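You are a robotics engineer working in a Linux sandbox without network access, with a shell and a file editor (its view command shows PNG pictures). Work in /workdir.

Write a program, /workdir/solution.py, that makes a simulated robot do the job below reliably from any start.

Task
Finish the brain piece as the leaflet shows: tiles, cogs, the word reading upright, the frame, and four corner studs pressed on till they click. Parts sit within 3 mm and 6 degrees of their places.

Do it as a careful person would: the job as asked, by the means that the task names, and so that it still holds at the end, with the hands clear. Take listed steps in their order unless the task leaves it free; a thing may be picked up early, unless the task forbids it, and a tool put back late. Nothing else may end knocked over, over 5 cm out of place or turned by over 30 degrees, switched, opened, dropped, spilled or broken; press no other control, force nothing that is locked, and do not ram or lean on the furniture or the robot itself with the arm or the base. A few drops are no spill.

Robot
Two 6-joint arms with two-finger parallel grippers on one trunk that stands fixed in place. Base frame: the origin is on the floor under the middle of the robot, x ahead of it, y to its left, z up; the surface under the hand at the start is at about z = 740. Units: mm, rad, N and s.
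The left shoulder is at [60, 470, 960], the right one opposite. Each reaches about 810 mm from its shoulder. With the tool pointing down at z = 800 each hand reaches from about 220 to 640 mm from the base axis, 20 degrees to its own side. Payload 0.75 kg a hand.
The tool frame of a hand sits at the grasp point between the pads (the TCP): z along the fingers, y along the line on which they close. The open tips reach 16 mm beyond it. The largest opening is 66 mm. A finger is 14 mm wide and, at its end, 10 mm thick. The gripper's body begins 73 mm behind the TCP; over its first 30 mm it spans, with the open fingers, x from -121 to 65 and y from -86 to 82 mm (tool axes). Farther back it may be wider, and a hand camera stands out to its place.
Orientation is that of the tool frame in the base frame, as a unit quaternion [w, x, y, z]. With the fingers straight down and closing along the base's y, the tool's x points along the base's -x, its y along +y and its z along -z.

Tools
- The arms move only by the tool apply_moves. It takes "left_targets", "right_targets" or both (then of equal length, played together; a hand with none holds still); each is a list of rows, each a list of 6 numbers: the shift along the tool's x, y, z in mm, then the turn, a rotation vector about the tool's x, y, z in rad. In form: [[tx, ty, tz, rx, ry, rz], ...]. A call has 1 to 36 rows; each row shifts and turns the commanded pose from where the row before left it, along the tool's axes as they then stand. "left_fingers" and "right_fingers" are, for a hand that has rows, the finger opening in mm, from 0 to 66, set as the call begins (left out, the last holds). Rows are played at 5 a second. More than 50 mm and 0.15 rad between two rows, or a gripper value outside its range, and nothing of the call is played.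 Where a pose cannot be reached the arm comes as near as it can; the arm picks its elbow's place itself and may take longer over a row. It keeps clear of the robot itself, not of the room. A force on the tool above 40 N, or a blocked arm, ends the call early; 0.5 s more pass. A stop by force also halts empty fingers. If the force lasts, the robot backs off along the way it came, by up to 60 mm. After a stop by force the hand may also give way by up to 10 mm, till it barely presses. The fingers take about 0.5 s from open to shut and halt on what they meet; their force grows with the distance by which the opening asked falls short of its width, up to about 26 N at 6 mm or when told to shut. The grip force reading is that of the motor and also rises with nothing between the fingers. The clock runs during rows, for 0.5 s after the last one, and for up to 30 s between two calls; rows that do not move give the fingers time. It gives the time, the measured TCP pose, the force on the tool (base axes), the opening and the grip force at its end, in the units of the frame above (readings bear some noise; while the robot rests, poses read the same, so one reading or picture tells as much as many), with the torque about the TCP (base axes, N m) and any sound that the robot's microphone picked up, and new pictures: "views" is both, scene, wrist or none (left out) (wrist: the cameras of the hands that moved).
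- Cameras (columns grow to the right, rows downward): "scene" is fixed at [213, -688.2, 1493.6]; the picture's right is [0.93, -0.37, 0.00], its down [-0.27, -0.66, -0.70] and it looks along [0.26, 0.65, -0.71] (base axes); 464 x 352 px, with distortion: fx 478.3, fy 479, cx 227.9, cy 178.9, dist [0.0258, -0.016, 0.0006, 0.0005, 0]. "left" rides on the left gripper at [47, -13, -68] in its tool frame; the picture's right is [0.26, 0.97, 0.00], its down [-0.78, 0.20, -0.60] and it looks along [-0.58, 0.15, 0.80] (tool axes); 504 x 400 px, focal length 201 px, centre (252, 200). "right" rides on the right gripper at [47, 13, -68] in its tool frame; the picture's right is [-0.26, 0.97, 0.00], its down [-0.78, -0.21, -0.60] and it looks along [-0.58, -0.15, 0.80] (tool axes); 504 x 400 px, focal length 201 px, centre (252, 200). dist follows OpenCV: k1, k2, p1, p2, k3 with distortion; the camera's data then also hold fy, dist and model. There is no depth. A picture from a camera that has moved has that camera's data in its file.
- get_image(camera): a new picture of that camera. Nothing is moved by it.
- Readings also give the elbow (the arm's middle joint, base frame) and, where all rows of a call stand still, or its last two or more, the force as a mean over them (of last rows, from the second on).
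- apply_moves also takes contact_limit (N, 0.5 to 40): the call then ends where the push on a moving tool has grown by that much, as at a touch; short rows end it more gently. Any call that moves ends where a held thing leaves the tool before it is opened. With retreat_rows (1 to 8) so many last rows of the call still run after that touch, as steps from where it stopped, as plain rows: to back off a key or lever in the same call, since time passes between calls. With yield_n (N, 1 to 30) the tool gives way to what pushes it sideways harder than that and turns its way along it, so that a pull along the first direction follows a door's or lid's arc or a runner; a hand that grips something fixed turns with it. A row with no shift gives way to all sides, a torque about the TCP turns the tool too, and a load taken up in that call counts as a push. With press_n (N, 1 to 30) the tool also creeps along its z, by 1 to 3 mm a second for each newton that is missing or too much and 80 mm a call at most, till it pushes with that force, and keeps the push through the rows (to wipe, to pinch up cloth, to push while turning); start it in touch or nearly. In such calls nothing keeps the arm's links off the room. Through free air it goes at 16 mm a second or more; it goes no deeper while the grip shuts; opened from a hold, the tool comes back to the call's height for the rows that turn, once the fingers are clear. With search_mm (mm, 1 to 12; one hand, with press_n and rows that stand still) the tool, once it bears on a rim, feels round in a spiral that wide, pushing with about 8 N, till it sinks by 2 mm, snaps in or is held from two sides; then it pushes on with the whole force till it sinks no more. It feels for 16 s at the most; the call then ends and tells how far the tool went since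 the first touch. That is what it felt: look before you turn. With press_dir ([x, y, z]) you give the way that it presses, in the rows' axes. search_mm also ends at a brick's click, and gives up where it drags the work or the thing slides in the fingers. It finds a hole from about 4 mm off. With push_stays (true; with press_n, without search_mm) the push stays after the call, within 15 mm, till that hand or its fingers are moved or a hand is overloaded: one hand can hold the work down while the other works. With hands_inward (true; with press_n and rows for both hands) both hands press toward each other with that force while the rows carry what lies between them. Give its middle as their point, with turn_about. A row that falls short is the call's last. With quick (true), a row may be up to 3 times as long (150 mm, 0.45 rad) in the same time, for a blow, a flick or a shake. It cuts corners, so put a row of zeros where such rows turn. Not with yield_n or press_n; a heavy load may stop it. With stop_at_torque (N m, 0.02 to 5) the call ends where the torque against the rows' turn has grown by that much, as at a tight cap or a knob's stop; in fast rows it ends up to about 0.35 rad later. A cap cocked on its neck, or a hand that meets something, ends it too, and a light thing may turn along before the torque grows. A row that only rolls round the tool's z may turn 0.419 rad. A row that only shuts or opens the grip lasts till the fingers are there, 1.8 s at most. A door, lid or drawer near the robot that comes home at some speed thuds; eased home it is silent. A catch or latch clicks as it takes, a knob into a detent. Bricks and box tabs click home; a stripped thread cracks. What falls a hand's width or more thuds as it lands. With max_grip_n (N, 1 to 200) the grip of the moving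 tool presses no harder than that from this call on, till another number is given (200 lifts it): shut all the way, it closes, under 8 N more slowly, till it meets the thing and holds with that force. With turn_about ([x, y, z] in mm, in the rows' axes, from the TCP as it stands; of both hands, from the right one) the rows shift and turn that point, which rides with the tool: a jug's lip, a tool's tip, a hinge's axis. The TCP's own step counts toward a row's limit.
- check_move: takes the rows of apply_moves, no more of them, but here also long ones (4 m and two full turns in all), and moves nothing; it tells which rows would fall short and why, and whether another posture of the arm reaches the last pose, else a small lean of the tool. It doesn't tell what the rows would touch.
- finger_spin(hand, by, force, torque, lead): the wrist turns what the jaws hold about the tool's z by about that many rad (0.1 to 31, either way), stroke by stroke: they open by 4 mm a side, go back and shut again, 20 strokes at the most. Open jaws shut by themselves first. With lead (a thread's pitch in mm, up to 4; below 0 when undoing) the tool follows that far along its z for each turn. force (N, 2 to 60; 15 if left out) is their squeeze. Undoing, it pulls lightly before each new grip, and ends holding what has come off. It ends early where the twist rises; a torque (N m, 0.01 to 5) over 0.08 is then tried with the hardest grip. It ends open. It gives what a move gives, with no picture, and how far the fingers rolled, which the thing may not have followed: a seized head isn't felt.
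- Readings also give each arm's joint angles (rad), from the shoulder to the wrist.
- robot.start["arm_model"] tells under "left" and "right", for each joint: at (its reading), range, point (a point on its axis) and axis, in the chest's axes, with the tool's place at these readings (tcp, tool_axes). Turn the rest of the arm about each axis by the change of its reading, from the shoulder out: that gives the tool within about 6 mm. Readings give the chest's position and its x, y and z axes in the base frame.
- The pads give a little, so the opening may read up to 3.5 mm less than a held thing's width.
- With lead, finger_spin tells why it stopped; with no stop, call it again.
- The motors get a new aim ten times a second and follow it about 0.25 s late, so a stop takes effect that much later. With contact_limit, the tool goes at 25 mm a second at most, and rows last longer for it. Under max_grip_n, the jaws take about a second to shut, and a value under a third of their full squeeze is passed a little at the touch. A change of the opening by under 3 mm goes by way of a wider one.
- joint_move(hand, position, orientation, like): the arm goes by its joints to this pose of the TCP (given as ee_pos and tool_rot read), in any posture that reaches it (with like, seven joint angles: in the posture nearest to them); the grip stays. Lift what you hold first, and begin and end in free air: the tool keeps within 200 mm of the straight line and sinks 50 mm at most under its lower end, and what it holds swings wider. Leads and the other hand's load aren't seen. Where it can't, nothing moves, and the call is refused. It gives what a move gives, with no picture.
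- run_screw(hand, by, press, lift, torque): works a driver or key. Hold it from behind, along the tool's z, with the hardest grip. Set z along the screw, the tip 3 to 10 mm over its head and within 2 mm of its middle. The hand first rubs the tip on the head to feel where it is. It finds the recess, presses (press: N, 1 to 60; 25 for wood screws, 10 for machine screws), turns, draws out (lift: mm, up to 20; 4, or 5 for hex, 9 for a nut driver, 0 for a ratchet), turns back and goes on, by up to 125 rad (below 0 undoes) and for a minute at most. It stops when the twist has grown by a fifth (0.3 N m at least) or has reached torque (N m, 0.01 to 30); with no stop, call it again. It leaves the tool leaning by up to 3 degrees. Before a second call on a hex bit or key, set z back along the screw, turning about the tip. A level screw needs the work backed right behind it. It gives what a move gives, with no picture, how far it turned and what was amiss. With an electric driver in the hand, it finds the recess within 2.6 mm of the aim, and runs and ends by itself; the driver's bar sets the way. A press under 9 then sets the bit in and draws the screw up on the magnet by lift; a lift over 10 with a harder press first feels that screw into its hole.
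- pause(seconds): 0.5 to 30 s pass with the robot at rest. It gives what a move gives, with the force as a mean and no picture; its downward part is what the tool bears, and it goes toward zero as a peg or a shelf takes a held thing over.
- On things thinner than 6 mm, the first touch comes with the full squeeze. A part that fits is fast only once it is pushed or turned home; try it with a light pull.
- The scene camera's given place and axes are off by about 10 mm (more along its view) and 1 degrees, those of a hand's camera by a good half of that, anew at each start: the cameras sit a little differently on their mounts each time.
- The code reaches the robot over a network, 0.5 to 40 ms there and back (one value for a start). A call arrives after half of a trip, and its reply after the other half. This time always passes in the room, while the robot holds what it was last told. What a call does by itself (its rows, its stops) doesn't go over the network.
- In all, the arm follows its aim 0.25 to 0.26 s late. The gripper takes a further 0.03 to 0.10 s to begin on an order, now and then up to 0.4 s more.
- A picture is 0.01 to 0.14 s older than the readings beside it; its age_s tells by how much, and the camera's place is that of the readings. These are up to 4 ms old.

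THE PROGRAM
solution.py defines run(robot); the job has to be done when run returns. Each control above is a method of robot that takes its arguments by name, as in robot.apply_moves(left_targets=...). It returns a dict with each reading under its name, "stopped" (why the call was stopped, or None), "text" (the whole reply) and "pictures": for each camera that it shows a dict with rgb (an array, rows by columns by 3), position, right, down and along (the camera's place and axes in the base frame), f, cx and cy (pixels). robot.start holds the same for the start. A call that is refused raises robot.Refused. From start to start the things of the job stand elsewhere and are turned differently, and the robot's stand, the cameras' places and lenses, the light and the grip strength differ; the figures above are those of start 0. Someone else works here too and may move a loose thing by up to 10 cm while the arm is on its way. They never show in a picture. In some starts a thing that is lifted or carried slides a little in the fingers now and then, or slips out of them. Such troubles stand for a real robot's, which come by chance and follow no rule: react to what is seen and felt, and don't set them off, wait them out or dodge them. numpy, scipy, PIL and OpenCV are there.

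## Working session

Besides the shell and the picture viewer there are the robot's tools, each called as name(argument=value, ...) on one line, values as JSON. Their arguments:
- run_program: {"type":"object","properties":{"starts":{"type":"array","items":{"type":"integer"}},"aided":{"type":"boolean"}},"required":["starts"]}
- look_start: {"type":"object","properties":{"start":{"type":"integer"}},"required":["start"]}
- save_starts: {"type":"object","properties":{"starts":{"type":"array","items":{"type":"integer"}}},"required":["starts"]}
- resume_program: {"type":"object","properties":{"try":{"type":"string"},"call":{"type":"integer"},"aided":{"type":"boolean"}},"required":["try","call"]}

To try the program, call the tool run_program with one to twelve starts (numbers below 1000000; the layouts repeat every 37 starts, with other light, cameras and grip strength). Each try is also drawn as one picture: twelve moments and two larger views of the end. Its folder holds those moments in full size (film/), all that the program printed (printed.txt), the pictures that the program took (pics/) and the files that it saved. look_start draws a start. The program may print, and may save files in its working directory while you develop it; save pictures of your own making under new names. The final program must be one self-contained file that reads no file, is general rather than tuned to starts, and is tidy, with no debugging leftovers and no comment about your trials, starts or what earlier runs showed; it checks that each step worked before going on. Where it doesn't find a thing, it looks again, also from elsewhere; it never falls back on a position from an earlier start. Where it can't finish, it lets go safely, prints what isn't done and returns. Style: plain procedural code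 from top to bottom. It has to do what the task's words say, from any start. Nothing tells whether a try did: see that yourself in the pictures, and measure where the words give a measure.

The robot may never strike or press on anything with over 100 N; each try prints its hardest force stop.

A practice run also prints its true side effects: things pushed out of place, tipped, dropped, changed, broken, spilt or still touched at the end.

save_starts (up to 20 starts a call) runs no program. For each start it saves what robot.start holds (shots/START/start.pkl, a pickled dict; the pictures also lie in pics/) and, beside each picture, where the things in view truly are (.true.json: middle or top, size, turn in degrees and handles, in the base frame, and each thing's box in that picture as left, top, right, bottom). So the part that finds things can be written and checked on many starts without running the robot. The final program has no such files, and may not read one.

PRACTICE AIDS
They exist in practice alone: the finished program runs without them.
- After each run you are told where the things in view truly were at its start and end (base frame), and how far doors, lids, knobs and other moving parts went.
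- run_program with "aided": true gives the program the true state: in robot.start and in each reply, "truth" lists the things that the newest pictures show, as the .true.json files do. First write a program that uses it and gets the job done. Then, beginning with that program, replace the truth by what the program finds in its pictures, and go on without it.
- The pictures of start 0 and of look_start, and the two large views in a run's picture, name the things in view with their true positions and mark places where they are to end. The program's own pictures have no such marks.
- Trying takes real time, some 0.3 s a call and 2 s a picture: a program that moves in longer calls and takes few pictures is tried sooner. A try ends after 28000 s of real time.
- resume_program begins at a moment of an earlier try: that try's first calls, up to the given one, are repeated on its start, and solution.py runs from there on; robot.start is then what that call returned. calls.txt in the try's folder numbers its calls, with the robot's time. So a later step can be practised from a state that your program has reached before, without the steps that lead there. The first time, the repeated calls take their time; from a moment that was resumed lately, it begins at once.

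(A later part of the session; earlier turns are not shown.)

```bash
cd /workdir; ls; ls src dev; wc -l src/*.py; cat dev/build.sh; cat src/00* 2>/dev/null; cat src/10_geometry.py src/20_arm.py
```

```text
__pycache__
dev
pics
runs
shots
solution.py
src
start0
dev:
G.pkl
a.png
an1.py
an2.py
an3.py
an4.py
b.png
ba.py
base.py
build.sh
c.png
c1.py
c2.py
c3.py
c4.py
c5.py
core.py
cover.py
d1.py
fing.py
fing2.py
kin.py
lay0.png
lay1.png
lines.pkl
m_scene0.png
m_scene1.png
m_scene2.png
mont.py
p1.py
panelfit.py
plotlay.py
rect0.py
t1.py
t2.py
t3.py
tracked.pkl
tracked2.pkl
trk0.py
truth0.pkl
truth_tab.py
truth_tab.txt
v_left.png
v_right.png
v_scene.png
wrap.py
x1.py
zoom.py

src:
10_geometry.py
20_arm.py
30_shapes.py
35_parts.py
40_fit.py
50_calib.py
55_survey.py
60_detect.py
70_plan.py
   95 src/10_geometry.py
  194 src/20_arm.py
  122 src/30_shapes.py
   85 src/35_parts.py
  212 src/40_fit.py
  135 src/50_calib.py
   44 src/55_survey.py
  160 src/60_detect.py
  212 src/70_plan.py
 1259 total
#!/bin/bash
# usage: build.sh [extra files...]  -> solution.py ; always refreshes dev/core.py
cd /workdir; cat src/*.py > dev/core.py; cat dev/core.py "$@" > solution.py; python3 -m py_compile solution.py
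"""Builds the brain piece: tiles, cogs, word, frame bars and corner studs.

The hand cameras measure everything. Known shapes are fitted to the edges in their pictures; the
panel serves as the target on which each arm is calibrated. Poses are 4x4 matrices, in mm and rad.
"""
from itertools import product

import cv2
import numpy as np
from scipy.spatial import ConvexHull
from scipy.spatial.transform import Rotation

HANDS = ("left", "right")
SIDE = {"left": 1.0, "right": -1.0}
DEG = np.pi / 180
UP = np.array([0.0, 0.0, 1.0])


# ---------------------------------------------------------------- poses

def pose(rot=np.eye(3), place=(0, 0, 0)):
    out = np.eye(4)
    out[:3, :3] = rot
    out[:3, 3] = place
    return out


def inverse(frame):
    return pose(frame[:3, :3].T, -frame[:3, :3].T @ frame[:3, 3])


def carry(frame, points):
    return np.asarray(points, float) @ frame[:3, :3].T + frame[:3, 3]


def shift(x, y, z):
    return pose(place=(x, y, z))


def twist(step):
    """The pose of a shift followed by a rotation vector."""
    return pose(cv2.Rodrigues(np.array(step[3:], float))[0], step[:3])


def untwist(frame):
    return np.r_[frame[:3, 3], Rotation.from_matrix(frame[:3, :3]).as_rotvec()]


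def rot_x(a):
    return np.array([[1, 0, 0], [0, np.cos(a), -np.sin(a)], [0, np.sin(a), np.cos(a)]])


def rot_y(a):
    return np.array([[np.cos(a), 0, np.sin(a)], [0, 1, 0], [-np.sin(a), 0, np.cos(a)]])


def rot_z(a):
    return np.array([[np.cos(a), -np.sin(a), 0], [np.sin(a), np.cos(a), 0], [0, 0, 1]])


def level(x, y, z, yaw):
    return pose(rot_z(yaw), (x, y, z))


def yaw_of(frame):
    return np.arctan2(frame[1, 0], frame[0, 0])


def tilt_of(frame):
    return np.arccos(np.clip(frame[2, 2], -1, 1))


def wrap(angle, period=2 * np.pi):
    return (angle + period / 2) % period - period / 2


def unit(vectors):
    return vectors / (np.linalg.norm(vectors, axis=-1, keepdims=True) + 1e-12)


def tool_rot(heading, lean):
    """Fingers down, their tips leaning toward the heading, which is also where the camera looks."""
    return rot_z(heading) @ rot_y(-lean) @ np.diag([-1.0, 1.0, -1.0])


def heading_of(tool):
    return np.arctan2(-tool[0, 1], tool[1, 1])


def frame_shift_matrix(frame):
    """Turns a small twist given in a frame into the same motion given in its parent."""
    rot, place = frame[:3, :3], frame[:3, 3]
    return np.block([[rot, np.cross(place, rot.T).T], [np.zeros((3, 3)), rot]])


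# ---------------------------------------------------------------- the arms

UPPER_ARM = np.array([60.0, 0.0, 300.0])
FOREARM = 300.0
HAND_LENGTH = 199.7
WRIST_TO_TOOL = np.array([[0, 0, 1], [0, 1, 0], [-1, 0, 0.0]])
MOST_REACH = 601.0
MOUNT = {"left": twist([47.5, -12.6, -68.0, -0.5443, -0.4190, 1.2650]),
         "right": twist([47.5, 12.6, -68.3, -0.4482, -0.5835, 1.7594])}
# How far an aim must lie below or above a joint's angle before friction lets the joint move.
DEAD_BAND = np.array([[-3, -38, -6, -5, -8, -5], [3, 8, 13, 5, 2, 5]]) * 1e-3
BAND_PLAY = np.outer([-1, 1], [4, 20, 14, 7, 7, 6]) * 1e-3
TRACE = []
# Spread of an arm's errors: joint zeros, camera mount, shoulder pose, sag, link lengths.
ARM_SPREAD = np.r_[np.array([1, 1, 1.5, 3, 3, 3]) * DEG, [6, 6, 8], [0.6 * DEG] * 3,
                   [3, 3, 3], [0.25 * DEG] * 3, [0.4 * DEG] * 4, [0.7] * 2]


def shoulder(hand):
    return np.array([60.0, 470.0 * SIDE[hand], 960.0])


def azimuth(hand, place):
    away = place - shoulder(hand)
    return np.arctan2(away[1], away[0])


def forward(hand, joints, longer=(0, 0)):
    upper = rot_z(joints[0]) @ rot_y(joints[1])
    fore = upper @ rot_y(joints[2])
    wrist = fore @ rot_x(joints[3]) @ rot_y(joints[4]) @ rot_x(joints[5])
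    place = (shoulder(hand) + upper @ (UPPER_ARM + longer[0] * UP) + fore[:, 0] * (FOREARM + longer[1])
             + wrist[:, 0] * HAND_LENGTH)
    return pose(wrist @ WRIST_TO_TOOL, place)


def wrist_of(hand, tools):
    return tools[..., :3, 3] - HAND_LENGTH * tools[..., :3, 2] - shoulder(hand)


def wrist_reach(hand, tools):
    return np.linalg.norm(wrist_of(hand, tools), axis=-1)


def backward(hand, tools):
    """The joint angles of a tool pose, or of an array of them."""
    wrist, far, upper = wrist_of(hand, tools), wrist_reach(hand, tools), np.linalg.norm(UPPER_ARM)
    crank = np.arctan2(UPPER_ARM[0], UPPER_ARM[2])
    at_shoulder = np.arccos(np.clip((upper ** 2 + far ** 2 - FOREARM ** 2) / (2 * upper * far), -1, 1))
    at_elbow = np.arccos(np.clip((upper ** 2 + FOREARM ** 2 - far ** 2) / (2 * upper * FOREARM), -1, 1))
    swing = np.arctan2(wrist[..., 1], wrist[..., 0])
    lift = np.pi / 2 - np.arcsin(wrist[..., 2] / far) - at_shoulder - crank
    bend = np.pi / 2 - at_elbow + crank
    undo_forearm = Rotation.from_euler("zy", -np.stack([swing, lift + bend], -1).reshape(-1, 2)).as_matrix()
    rest = undo_forearm.reshape(tools[..., :3, :3].shape) @ tools[..., :3, :3] @ WRIST_TO_TOOL.T
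    return np.stack([swing, lift, bend, np.arctan2(rest[..., 1, 0], -rest[..., 2, 0]),
                     np.arccos(np.clip(rest[..., 0, 0], -1, 1)), np.arctan2(rest[..., 0, 1], rest[..., 0, 2])], -1)


def true_tool(hand, joints, errors):
    """Where the tool truly is at these joint readings."""
    pitch = joints[1] + joints[2]
    hand_lever = np.cos(pitch) * np.cos(joints[4]) - np.sin(pitch) * np.sin(joints[4]) * np.cos(joints[3])
    load = [0.7 * np.sin(joints[1] + 0.2) + 0.5 * np.cos(pitch), np.cos(pitch) + 0.3 * hand_lever,
            -np.cos(pitch) * np.sin(joints[4]) * np.sin(joints[3]), hand_lever]
    tool = forward(hand, joints + errors[:6] + np.r_[0, errors[18:22] * load, 0], errors[22:24])
    base = pose(place=shoulder(hand))
    return base @ twist(errors[12:18]) @ inverse(base) @ tool


def camera_mount(hand, errors):
    return MOUNT[hand] @ twist(errors[6:12])


def joints_for(job, hand, tool):
    """The joint readings at which the tool truly has this pose."""
    aim = tool
    for _ in range(4):
        joints = backward(hand, aim)
        aim = forward(hand, joints) @ inverse(true_tool(hand, joints, job[hand]["errors"])) @ tool
    return backward(hand, aim)


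def tool_now(job, hand):
    return true_tool(hand, job[hand]["joints"], job[hand]["errors"])


def read_pose(reply, hand):
    w, x, y, z = reply[hand + "_tool_rot"]
    rot = Rotation.from_quat([x, y, z, w]).as_matrix()
    return pose(rot, reply[hand + "_ee_pos"])


def take_readings(job, reply):
    for hand in HANDS:
        job[hand]["joints"] = backward(hand, read_pose(reply, hand))
        job[hand]["width"] = reply[hand + "_width"]
    job["reply"] = reply


def send(job, hand, aims, opening=None, look=False, **options):
    """Plays a list of joint aims as rows; a look returns the hand camera's view at their end."""
    arm, rows = job[hand], []
    for joints in aims:
        target = forward(hand, joints)
        step = untwist(inverse(arm["aim"]) @ target)
        pieces = int(max(np.linalg.norm(step[:3]) / 48, np.linalg.norm(step[3:]) / 0.145)) + 1
        for left in range(pieces, 0, -1):
            row = untwist(inverse(arm["aim"]) @ target) / left
            rows.append([float(value) for value in row])
            arm["aim"] = arm["aim"] @ twist(row)
    if opening is not None:
        options[hand + "_fingers"] = arm["opening"] = float(np.clip(opening, 0, 66))
    for first in range(0, len(rows), 36):
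        last = first + 36 >= len(rows)
        reply = job["robot"].apply_moves(**{hand + "_targets": rows[first:first + 36]}, **options,
                                         views="wrist" if look and last else "none")
        take_readings(job, reply)
        if reply["stopped"]:
            print("The", hand, "arm was stopped:", reply["stopped"])
            arm["aim"] = read_pose(reply, hand)
            break
    if look:
        if hand not in reply["pictures"]:
            reply = job["robot"].get_image(camera=hand)
        return make_view(job, hand, reply["pictures"][hand])


def follow(job, hand, path, rest=2, learn=False, **options):
    """Moves through joint readings, aiming past each by the dead band of the way that the joint turns.

    The last row aims at the middle of the band, so that the joints don't creep on.
    """
    arm = job[hand]
    band, before, aims = arm["band"], arm["joints"], []
    way = np.zeros(6)
    for joints in path:
        way = np.where(abs(joints - before) > 3e-4, np.sign(joints - before), way)
        aims.append(joints + band.mean(0) + way * (band[1] - band[0]) / 2)
        before = joints
    view = send(job, hand, aims + aims[-1:] * rest + [path[-1] + band.mean(0)], **options)
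    if learn and not job["reply"]["stopped"]:
        for side, moved in enumerate((way < 0, way > 0)):
            band[side, moved] = np.clip(aims[-1] - arm["joints"], *(DEAD_BAND[side] + BAND_PLAY))[moved]
    return view


def glide(hand, start, end, stride=35.0):
    """Tool poses along a straight line, turning the way round that the wrist allows."""
    headings = [wrap(heading_of(tool) - azimuth(hand, tool[:3, 3])) + azimuth(hand, tool[:3, 3])
                for tool in (start, end)]
    first, last = (rot_z(-heading) @ tool[:3, :3] for heading, tool in zip(headings, (start, end)))
    tip = Rotation.from_matrix(first.T @ last).as_rotvec()
    turn = np.hypot(headings[1] - headings[0], np.linalg.norm(tip))
    count = int(max(np.linalg.norm(end[:3, 3] - start[:3, 3]) / stride, turn / 0.125)) + 1
    tools = []
    for part in np.arange(1, count + 1) / count:
        rot = rot_z(headings[0] + part * (headings[1] - headings[0])) @ first @ cv2.Rodrigues(part * tip)[0]
        tool = pose(rot, start[:3, 3] + part * (end[:3, 3] - start[:3, 3]))
        excess = wrist_reach(hand, tool) - MOST_REACH
        if excess > 0 and part < 1:
            tool[:2, 3] -= excess * unit(wrist_of(hand, tool)[:2])
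        tools.append(tool)
    return tools


def move(job, hand, tools, stride=35.0, **options):
    """Moves the tool in straight lines through true poses, slowing down at each."""
    path, start = [job[hand]["joints"]], tool_now(job, hand)
    for tool in tools:
        path += [joints_for(job, hand, step) for step in glide(hand, start, tool, stride)]
        if abs(path[-1] - path[-2]).max() > 0.012:
            path[-1:] = [path[-2] + part * (path[-1] - path[-2]) for part in (0.6, 0.9, 1)]
        start = tool
    return follow(job, hand, path[1:], **options)


def settle(job, hand, tool, aside=0.5, high=1.0, rounds=4):
    """Nudges the tool till it stands at a pose; the wrist, which has least friction, does the last part."""
    for _ in range(rounds):
        now, joints = tool_now(job, hand), job[hand]["joints"]
        miss = tool[:3, 3] - now[:3, 3]
        turn = Rotation.from_matrix(tool[:3, :3] @ now[:3, :3].T).as_rotvec()
        TRACE.append((hand, miss, turn, job[hand]["band"].copy()))
        if job["reply"]["stopped"] or max(np.hypot(*miss[:2]) / aside, abs(miss[2]) / high, abs(turn[2]) * 150 / aside) < 1:
            return
        goal = joints_for(job, hand, tool)
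        if np.hypot(*miss[:2]) < 2.5 and abs(miss[2]) < high and np.hypot(*turn[:2]) < 1.2 * DEG:
            nudged = [true_tool(hand, joints + 1e-3 * axis, job[hand]["errors"]) for axis in np.eye(6)[3:]]
            slopes = np.array([np.r_[other[:2, 3] - now[:2, 3], untwist(other @ inverse(now))[5]] for other in nudged])
            goal = joints + np.r_[0, 0, 0, 1e-3 * np.linalg.solve(slopes.T, np.r_[miss[:2], turn[2]])]
        follow(job, hand, [goal], learn=True)
```

```bash
cd /workdir; cat src/30_shapes.py src/35_parts.py src/40_fit.py
```

```text
# ---------------------------------------------------------------- shapes

TABLE_Z, BOARD_Z, PANEL_Z = 740.0, 746.0, 756.0
PAPER_Z, COLLAR_Z, POST_Z, POST_AT = 4.5, 5.0, 25.2, 88.0
POCKETS = {"red tile": (40.4, -24.0), "teal tile": (37.3, 42.2)}
AXLES = {"small cog": (-55.0, -4.0), "large cog": (-47.0, -47.0)}
SLOT, SLOT_DEPTH = (22.0, -58.0), 4.0
CORNERS = [(u * POST_AT, v * POST_AT) for u in (-1, 1) for v in (-1, 1)]
ROUND = 24
EDGE_FIELDS = ("point", "along", "face", "other", "tint", "sharp")
# What an edge looks like from its inside: any change, lighter, darker or of a colour.
ANY, LIGHT, DARK, RED, TEAL, GOLD, GRAY = range(7)


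def box_corners(low, high):
    return np.array([[x, y, z] for x in (low[0], high[0]) for y in (low[1], high[1]) for z in (low[2], high[2])],
                    float)


def ring(centre, radius, z, count, start=0.0):
    angles = start + np.arange(count) * 2 * np.pi / count
    return np.c_[centre[0] + radius * np.cos(angles), centre[1] + radius * np.sin(angles), np.full(count, float(z))]


def rectangle(centre, half_u, half_v, z):
    return np.array([[centre[0] + u * half_u, centre[1] + v * half_v, z]
                     for u, v in ((-1, -1), (1, -1), (1, 1), (-1, 1))], float)


def turned(centre, profile, count=24):
    """The corners of a body of revolution with the given (radius, z) rings."""
    return np.vstack([ring(centre, radius, z, count) for radius, z in profile])


def solid(corners):
    """A convex body as the planes that bound it."""
    return np.unique(np.round(ConvexHull(corners).equations, 4), axis=0)


def moved_solid(frame, planes):
    normals = planes[:, :3] @ frame[:3, :3].T
    return np.c_[normals, planes[:, 3] - normals @ frame[:3, 3]]


def edge(start, end, face, other, tint, spacing):
    """Samples of the edge between two faces; the first face lies on its left."""
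    length = np.linalg.norm(end - start)
    count = max(1, int(round(length / spacing)) - 1)
    points = start + (np.arange(1, count + 1) / (count + 1))[:, None] * (end - start)
    sharp = not 0.7 < face @ other < 0.9999
    return [(point, (end - start) / length, face, other, tint, sharp) for point in points]


def outline(corners, tint, spacing=2.0, face=UP):
    """Samples of a flat outline, listed anticlockwise."""
    return [sample for start, end in zip(corners, np.roll(corners, -1, 0))
            for sample in edge(start, end, face, face, tint, spacing)]


def body_edges(corners, tint, spacing=2.0):
    """Samples of all edges of a convex body."""
    hull, samples = ConvexHull(corners), []
    for index, (triangle, neighbours) in enumerate(zip(hull.simplices, hull.neighbors)):
        for apex, neighbour in enumerate(neighbours):
            face, other = hull.equations[index, :3], hull.equations[neighbour, :3]
            if neighbour > index and face @ other < 0.9999:
                start, end = corners[np.delete(triangle, apex)]
                if np.cross(end - start, corners[triangle[apex]] - start) @ face < 0:
                    start, end = end, start
                samples += edge(start, end, face, other, tint, spacing)
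    return samples


def shape(samples, bodies):
    out = {name: np.array(column) for name, column in zip(EDGE_FIELDS, zip(*samples))}
    out["solids"] = [solid(corners) for corners in bodies]
    out["corners"] = np.vstack(bodies)
    return out


def panel_shape():
    plate = box_corners((-100, -100, -8.6), (100, 100, 0))
    paper = box_corners((-39.3, -40.8, 0), (62.85, 64.8, PAPER_Z))
    samples = [sample[:5] + (False,) for sample in body_edges(plate, DARK, 5)]
    samples += outline(rectangle((11.77, 12.0), 51.08, 52.77, PAPER_Z), LIGHT, 3)
    samples += outline(rectangle(SLOT, 30.8, 8.85, 0), DARK, 4)
    bodies = [plate, paper]
    for centre in POCKETS.values():
        samples += outline(rectangle(centre, 9.3, 9.3, PAPER_Z), DARK, 3)
    for centre in AXLES.values():
        samples += outline(ring(centre, 6.9, COLLAR_Z, 18), GOLD)
        bodies.append(turned(centre, [(3, 0), (3, 17)], 8))
    for centre in CORNERS:
        post = turned(centre, [(3.9, 0), (3.9, POST_Z)], 20)
        samples += [sample for sample in body_edges(post, ANY) if sample[0][2] > 2]
        bodies.append(turned(centre, [(3.8, 0), (3.8, POST_Z)], 10))
    return shape(samples, bodies)


def finger_corners(width, side):
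    """A finger's tapering end and its root, in the tool frame."""
    end = [[8.55, 0, 16.5], [-1.6, 0, 16], [-27, 6.4, -60], [22, 6.4, -60], [24, 35.5, -60], [-27, 35.5, -60]]
    root = box_corners((-27, 10, -70), (24, 60, -21))
    return [(np.array(corners) + [0, width / 2, 0]) * [1, side, 1] for corners in (end, root)]


def finger_solids(width):
    return [solid(corners) for side in (-1, 1) for corners in finger_corners(width, side)]


def finger_shape(width):
    """The outline of both fingers as their camera sees it."""
    line = np.array([[14.75, 14.47, -15], [8.55, 0.15, 16.5], [-1.58, -0.1, 15.97], [-20.24, 4.74, -40]])
    samples = []
    for side in (-1, 1):
        corners = ((line + [0, width / 2, 0]) * [1, side, 1])[::side]
        face = unit(np.array([0.6, 0, -0.8]))
        for start, end in zip(corners, corners[1:]):
            samples += edge(start, end, face, face, DARK, np.linalg.norm(end - start) / 12)
    return dict(shape(samples, [box_corners((0, 0, 0), (1, 1, 1))]), solids=[])


# The steps in their order: the kind of part and its place on the panel.
STEPS = ([(name, level(*POCKETS[name], 0, 0)) for name in ("red tile", "teal tile")]
         + [(name, level(*AXLES[name], COLLAR_Z, 0)) for name in ("small cog", "large cog")]
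         + [("word", level(*SLOT, -SLOT_DEPTH, 0))]
         + [("teal bar", level(u, 0, 0, np.pi / 2)) for u in (-POST_AT, POST_AT)]
         + [("red bar", level(0, v, 0, 0)) for v in (-POST_AT, POST_AT)]
         + [("stud", level(*corner, 18, 0)) for corner in CORNERS])


def block_shape(size, tint):
    corners = box_corners((-size[0] / 2, -size[1] / 2, 0), (size[0] / 2, size[1] / 2, size[2]))
    return shape(body_edges(corners, tint, 1.5), [corners])


def cog_shape(teeth, root, tip):
    tooth = np.array([[np.sqrt(root ** 2 - 2.2 ** 2), -2.2, 9], [tip, -1.25, 9], [tip, 1.25, 9],
                      [np.sqrt(root ** 2 - 2.2 ** 2), 2.2, 9]])
    rim = np.vstack([tooth @ rot_z(angle).T for angle in np.arange(teeth) * 2 * np.pi / teeth])
    samples = outline(rim, ANY) + outline(ring((0, 0), 3.45, 9, 14), DARK)
    return dict(shape(samples, [turned((0, 0), [(tip, 0), (tip, 9)], 16)]))


def bar_shape(tint, tab_low, tab_high):
    middle = box_corners((-76, -12, 0), (76, 12, 18))
    tabs = box_corners((-100, -12, tab_low), (100, 12, tab_high))
    samples = [sample for sample in body_edges(middle, tint, 4) if not tab_low <= sample[0][2] <= tab_high]
    samples += [sample for sample in body_edges(tabs, tint, 4) if abs(sample[0][0]) > 76 or sample[0][2] != 9]
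    for end in (-POST_AT, POST_AT):
        samples += outline(ring((end, 0), 4.65, tab_high, 16), DARK)
    return shape(samples, [middle, tabs])


def stud_shape():
    dome = [(9.4 * np.cos(angle), 8.5 + 7 * np.sin(angle)) for angle in np.linspace(0, 1.45, 6)]
    samples = body_edges(turned((0, 0), [(9.4, 0)] + dome, 24), GOLD, 1.5)
    return shape([sample[:5] + (False,) for sample in samples], [turned((0, 0), [(9.3, 0)] + dome[::2], 12)])


def mark(drawing, z, face):
    """What is drawn on a face (8 pixels a mm, light is 1) as points with their shades."""
    drawing = cv2.GaussianBlur(drawing, (0, 0), 4)[3::6, 3::6]
    rows, columns = np.indices(drawing.shape).reshape(2, -1) * 0.75
    return {"point": np.c_[columns - columns.mean(), rows.mean() - rows, np.full(rows.shape, z)],
            "shade": drawing.ravel(), "face": face}


def flower_mark(petals, radius):
    drawing = np.zeros((120, 120), np.float32)
    cv2.circle(drawing, (60, 60), 14, 0.6, -1)
    for x, y, _ in ring((60, 60), 4.7 * 8, 0, petals):
        cv2.circle(drawing, (round(x), round(y)), round(radius * 8), 1, -1)
    return mark(drawing, 17.0, UP)


def word_mark():
    drawing = np.ones((108, 432), np.float32)
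    strokes = [(x, -4, x, 4, 2.3) for x in (-20, -12.2, -5.4, -0.4, 15.9)] + [
        (-24.7, 4.7, 9, 4.7, 0.7), (10, 4.7, 23.5, 4.7, 0.5), (-23, -4.4, 6, -4.4, 0.5), (13.5, -4.4, 24.5, -4.4, 0.5),
        (-24.3, 4.5, -24.3, 2.6, 0.8), (-15.6, 4.5, -15.6, 2.6, 0.8), (-12, 0.3, -5, 0.3, 0.8), (4.5, -4, 4.5, 4, 0.8),
        (5.3, 4, 11, -3.6, 2.2), (11.4, -4, 11.4, 4, 0.8), (17, 0, 22.5, 4.6, 0.8), (18.7, 0.6, 22.8, -3.9, 2.1)]
    for x0, y0, x1, y1, thick in strokes:
        cv2.line(drawing, (round(216 + 8 * x0), round(54 - 8 * y0)), (round(216 + 8 * x1), round(54 - 8 * y1)), 0,
                 round(8 * thick))
    return mark(drawing, 15.0, UP)


def hole_mark():
    return mark(cv2.circle(np.ones((102, 102), np.float32), (51, 51), 34, 0, -1), 0.0, -UP)


def part_kinds():
    """Each kind's shape, size, tint, how many turns about z look alike, and how low the fingertips may grip."""
    kinds = {
        "red tile": (block_shape((17, 17, 17), RED), (17, 17, 17), RED, 4, 6.0, flower_mark(4, 2.6)),
        "teal tile": (block_shape((17, 17, 17), TEAL), (17, 17, 17), TEAL, 4, 6.0, flower_mark(8, 1.4)),
        "small cog": (cog_shape(9, 12.6, 16.1), (32, 32, 9), LIGHT, ROUND, 1.8, None),
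        "large cog": (cog_shape(14, 20.6, 24.1), (48, 48, 9), GOLD, ROUND, 1.8, None),
        "word": (block_shape((60, 16, 15), ANY), (60, 16, 15), LIGHT, 1, 7.0, word_mark()),
        "teal bar": (bar_shape(TEAL, 0, 9), (200, 24, 18), TEAL, 2, 7.0, None),
        "red bar": (bar_shape(RED, 9, 18), (200, 24, 18), RED, 2, 7.0, None),
        "stud": (stud_shape(), (19, 19, 15.5), GOLD, ROUND, 2.0, hole_mark())}
    return {name: dict(model, name=name, size=np.array(size, float), colour=colour, turns=turns, grip=grip, mark=drawn)
            for name, (model, size, colour, turns, grip, drawn) in kinds.items()}


# ---------------------------------------------------------------- fitting shapes to pictures

def make_view(job, hand, picture):
    """A picture with the joint readings that belong to it."""
    arm = job[hand]
    axes = Rotation.from_matrix(np.array([picture[name] for name in ("right", "down", "along")]).T).as_matrix()
    tool = pose(axes @ MOUNT[hand][:3, :3].T, forward(hand, arm["joints"])[:3, 3])
    arm["joints"] = backward(hand, tool)
    return {"hand": hand, "joints": arm["joints"], "width": arm["width"], "raw": picture["rgb"],
            "rgb": picture["rgb"].astype(np.float32) * arm["balance"],
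            "f": picture["f"], "centre": np.array([picture["cx"], picture["cy"]]) - 0.5}


def view_tool(job, view):
    return true_tool(view["hand"], view["joints"], job[view["hand"]]["errors"])


def view_camera(job, view):
    return view_tool(job, view) @ camera_mount(view["hand"], job[view["hand"]]["errors"])


def project(view, points):
    return view["f"] * points[..., :2] / np.maximum(points[..., 2:], 1e-3) + view["centre"]


def in_picture(view, points, margin=3):
    pixels, size = project(view, points), np.array(view["rgb"].shape[1::-1])
    return (points[..., 2] > 10) & np.all((pixels > margin) & (pixels < size - 1 - margin), axis=-1)


def hidden(eye, points, solids, margin=0.0):
    """Which points lie behind any of the solids, each grown by the margin."""
    out = np.zeros(len(points), bool)
    for planes in solids:
        at_eye = planes[:, :3] @ eye + planes[:, 3] - margin
        at_point = points @ planes[:, :3].T + planes[:, 3] - margin
        crossing = at_eye / (at_eye - at_point + 1e-12)
        enters = np.where((at_eye > 0) & (at_point <= 0), crossing, 0).max(1)
        leaves = np.where((at_eye <= 0) & (at_point > 0), crossing, 1).min(1)
        out |= (enters < leaves) & ~((at_eye > 0) & (at_point > 0)).any(1)
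    return out


def ramp(value, low, high):
    return np.clip((value - low) / (high - low), 0, 1)


def likeness(rgb, tint):
    """How well colours match a tint, from 0 to 1."""
    red, green, blue = np.moveaxis(rgb + 6, -1, 0)
    if tint == RED:
        return ramp(1 - np.maximum(green, blue) / red, 0.30, 0.45)
    if tint == TEAL:
        return ramp(1 - red / np.minimum(green, blue), 0.10, 0.28)
    if tint == GOLD:
        return ramp(1 - blue / green, 0.38, 0.55) * ramp(green / red, 0.52, 0.66)
    return ramp(blue / red, 0.68, 0.85)


def visible_edges(view, model, frame, blocks, margin):
    """The samples of a shape that a camera sees; frame and blocks are given in the camera's frame."""
    eye = inverse(frame)[:3, 3]
    toward = eye - model["point"]
    front, behind = ((toward * model[name]).sum(1) > 0 for name in ("face", "other"))
    crease = front & behind & (model["face"] != model["other"]).any(1)
    index = np.flatnonzero((front != behind) | (front & behind & model["sharp"]))
    index = index[in_picture(view, carry(frame, model["point"][index]))]
    index = index[~hidden(eye, model["point"][index], model["solids"], -0.2)]
    points = carry(frame, model["point"][index])
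    keep = ~hidden(np.zeros(3), points, blocks, margin)
    index, points = index[keep], points[keep]
    along = np.where(front[index, None], 1, -1) * model["along"][index] @ frame[:3, :3].T
    pixels = project(view, points)
    tangent = unit(project(view, points + 0.05 * along) - pixels)
    return {"index": index, "point": points, "pixel": pixels, "tangent": tangent,
            "normal": np.c_[-tangent[:, 1], tangent[:, 0]],
            "tint": np.where(crease[index], ANY, model["tint"][index])}


def edge_strength(view, edges, reach):
    """The evidence for each edge sample at half-pixel steps along its outward normal."""
    steps = np.arange(-reach - 2, reach + 2.01, 0.5)
    colours = 0
    for aside in (-0.8, 0.8):
        at = (edges["pixel"] + aside * edges["tangent"])[:, None] + steps[:, None] * edges["normal"][:, None]
        colours = colours + 0.5 * cv2.remap(view["rgb"], at.astype(np.float32), None, cv2.INTER_CUBIC,
                                            borderMode=cv2.BORDER_REPLICATE)
    change = colours[:, 5:-3] - colours[:, 3:-5]
    slope = np.linalg.norm(change, axis=2) / np.sqrt(3)
    inner, outer = np.maximum(colours[:, 1:-7], 0), np.maximum(colours[:, 7:-1], 0)
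    belief = np.ones_like(slope)
    for tint in np.unique(edges["tint"]):
        rows = edges["tint"] == tint
        if tint in (LIGHT, DARK):
            belief[rows] = change[rows].sum(2) * (1 if tint == DARK else -1) > 0
        elif tint != ANY:
            belief[rows] = 0.04 + np.maximum(likeness(inner[rows], tint) - likeness(outer[rows], tint), 0)
    return steps[4:-4], slope, belief


def find_edges(view, edges, reach):
    """For each sample, how far along its normal the edge lies, and how sure that is."""
    steps, slope, belief = edge_strength(view, edges, reach)
    peak = np.zeros(slope.shape, bool)
    peak[:, 1:-1] = (slope[:, 1:-1] >= slope[:, :-2]) & (slope[:, 1:-1] > slope[:, 2:])
    score = peak * belief * slope / (slope + 12)
    best = np.clip(np.argmax(score * np.exp(-0.8 * (steps / reach) ** 2), 1), 1, len(steps) - 2)
    rows = np.arange(len(best))
    low, top, high = slope[rows, best - 1], slope[rows, best], slope[rows, best + 1]
    offset = steps[best] + 0.25 * np.clip((low - high) / (low - 2 * top + high - 1e-6), -1, 1)
    return offset, score[rows, best] * (top > 2.5)


def fit_shape(model, frame, sights, expected, stiffness, reaches):
    """Moves a shape till its edges lie on those of the pictures.

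    Each sight is a view, its camera's pose, the solids in the way and their margin. The stiffness
    (an inverse covariance, in the shape's axes) holds the shape to its expected pose.
    """
    result = {"pose": frame, "information": np.zeros((6, 6)), "match": 0.0, "count": 0}
    for reach in reaches:
        found = []
        for view, camera, blocks, margin in sights:
            edges = visible_edges(view, model, inverse(camera) @ frame, blocks, margin)
            if len(edges["index"]):
                offset, sure = find_edges(view, edges, reach)
                found.append((view, inverse(camera), model["point"][edges["index"]], edges["normal"],
                              edges["pixel"] + offset[:, None] * edges["normal"], sure))
        if not found:
            return dict(result, match=0.0, count=0)
        sure = np.concatenate([item[5] for item in found])
        for _ in range(3):
            slopes, misses = [], []
            for view, to_camera, local, normal, target, _ in found:
                in_camera = to_camera @ frame
                points = carry(in_camera, local)
                misses.append(((target - project(view, points)) * normal).sum(1))
                pull = np.c_[normal, -(normal * points[:, :2]).sum(1) / points[:, 2]] * view["f"] / points[:, 2:]
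                pull = pull @ in_camera[:3, :3]
                slopes.append(np.c_[pull, np.cross(local, pull)])
            slopes, misses = np.vstack(slopes), np.concatenate(misses)
            weight = sure / (1 + (misses / (0.22 * reach)) ** 2) / (0.2 * reach) ** 2
            weight *= min(1, 80 / len(sure))
            information = slopes.T @ (weight[:, None] * slopes)
            pulled = slopes.T @ (weight * misses) + stiffness @ untwist(inverse(frame) @ expected)
            frame = frame @ twist(np.linalg.solve(information + stiffness, pulled))
        result = {"pose": frame, "information": information, "count": len(sure),
                  "match": float(np.mean(np.minimum(sure / 0.4, 1) * np.exp(-0.5 * (misses / 0.7) ** 2)))}
    return result


def held_to(spread):
    return np.diag(1 / np.array(spread, float) ** 2)


def sight_of(job, view, others=(), margin=1.0):
    """A view as fit_shape takes it, with the fingers and other (pose, shape) things in the way."""
    camera = view_camera(job, view)
    to_camera = inverse(camera_mount(view["hand"], job[view["hand"]]["errors"]))
    blocks = [moved_solid(to_camera, planes) for planes in finger_solids(view["width"])]
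    for frame, model in others:
        blocks += [moved_solid(inverse(camera) @ frame, planes) for planes in model["solids"]]
    return view, camera, blocks, margin


def edge_votes(model, frame, shifts, sight, gradients):
    """How well a shape's outline lies on a picture's edges after each of many shifts."""
    view, camera, blocks, margin = sight
    edges = visible_edges(view, model, inverse(camera) @ frame, blocks, margin)
    if not len(edges["index"]):
        return np.zeros(len(shifts)), 0
    at = project(view, edges["point"] + (shifts @ camera[:3, :3])[:, None]).astype(np.float32)
    across = sum(cv2.remap(gradient, at, None, cv2.INTER_LINEAR) * edges["normal"][:, axis, None]
                 for axis, gradient in enumerate(gradients))
    slope = np.linalg.norm(across, axis=2)
    return (slope / (slope + 12)).sum(1), len(edges["index"])


def locate(model, frames, shifts, sights, spread, tries=3):
    """The best fit of a shape, begun from the likeliest of many turns and shifts."""
    smooth = [cv2.GaussianBlur(sight[0]["rgb"], (0, 0), 1.0) for sight in sights]
    gradients = [[cv2.Sobel(picture, -1, *axis, scale=1 / 8) for axis in ((1, 0), (0, 1))] for picture in smooth]
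    starts = []
    for frame in frames:
        votes, counts = zip(*(edge_votes(model, frame, shifts, *pair) for pair in zip(sights, gradients)))
        votes = sum(votes) / (sum(counts) + 5)
        starts.append((votes.max(), shift(*shifts[np.argmax(votes)]) @ frame))
    fits = [fit_shape(model, frame, sights, frame, held_to(spread), (4, 3, 3, 2, 2))
            for _, frame in sorted(starts, key=lambda start: -start[0])[:tries]]
    return max(fits, key=lambda fit: fit["match"])


def shift_grid(reach, step, heights=(0,)):
    steps = np.arange(-reach, reach + 0.01, step)
    return np.array([(x, y, z) for x in steps for y in steps for z in heights], float)


def mark_match(kind, frame, sights):
    """How well a part's mark shows where this pose puts it, or None if no view faces it."""
    scores = []
    for view, camera, blocks, margin in sights:
        in_camera = inverse(camera) @ frame
        points = carry(in_camera, kind["mark"]["point"])
        shown = in_picture(view, points) & ~hidden(np.zeros(3), points, blocks, margin)
        if -unit(points.mean(0)) @ in_camera[:3, :3] @ kind["mark"]["face"] > 0.22 and shown.mean() > 0.7:
            at = project(view, points[None, shown]).astype(np.float32)
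            shades = cv2.remap(view["rgb"], at, None, cv2.INTER_LINEAR)[0].mean(1)
            shades, wanted = (values - values.mean() for values in (shades / shades.mean(), kind["mark"]["shade"][shown]))
            scores.append(shades @ unit(wanted) / np.sqrt(shades @ shades + 0.01 * len(shades)))
    return max(scores, default=None)
```

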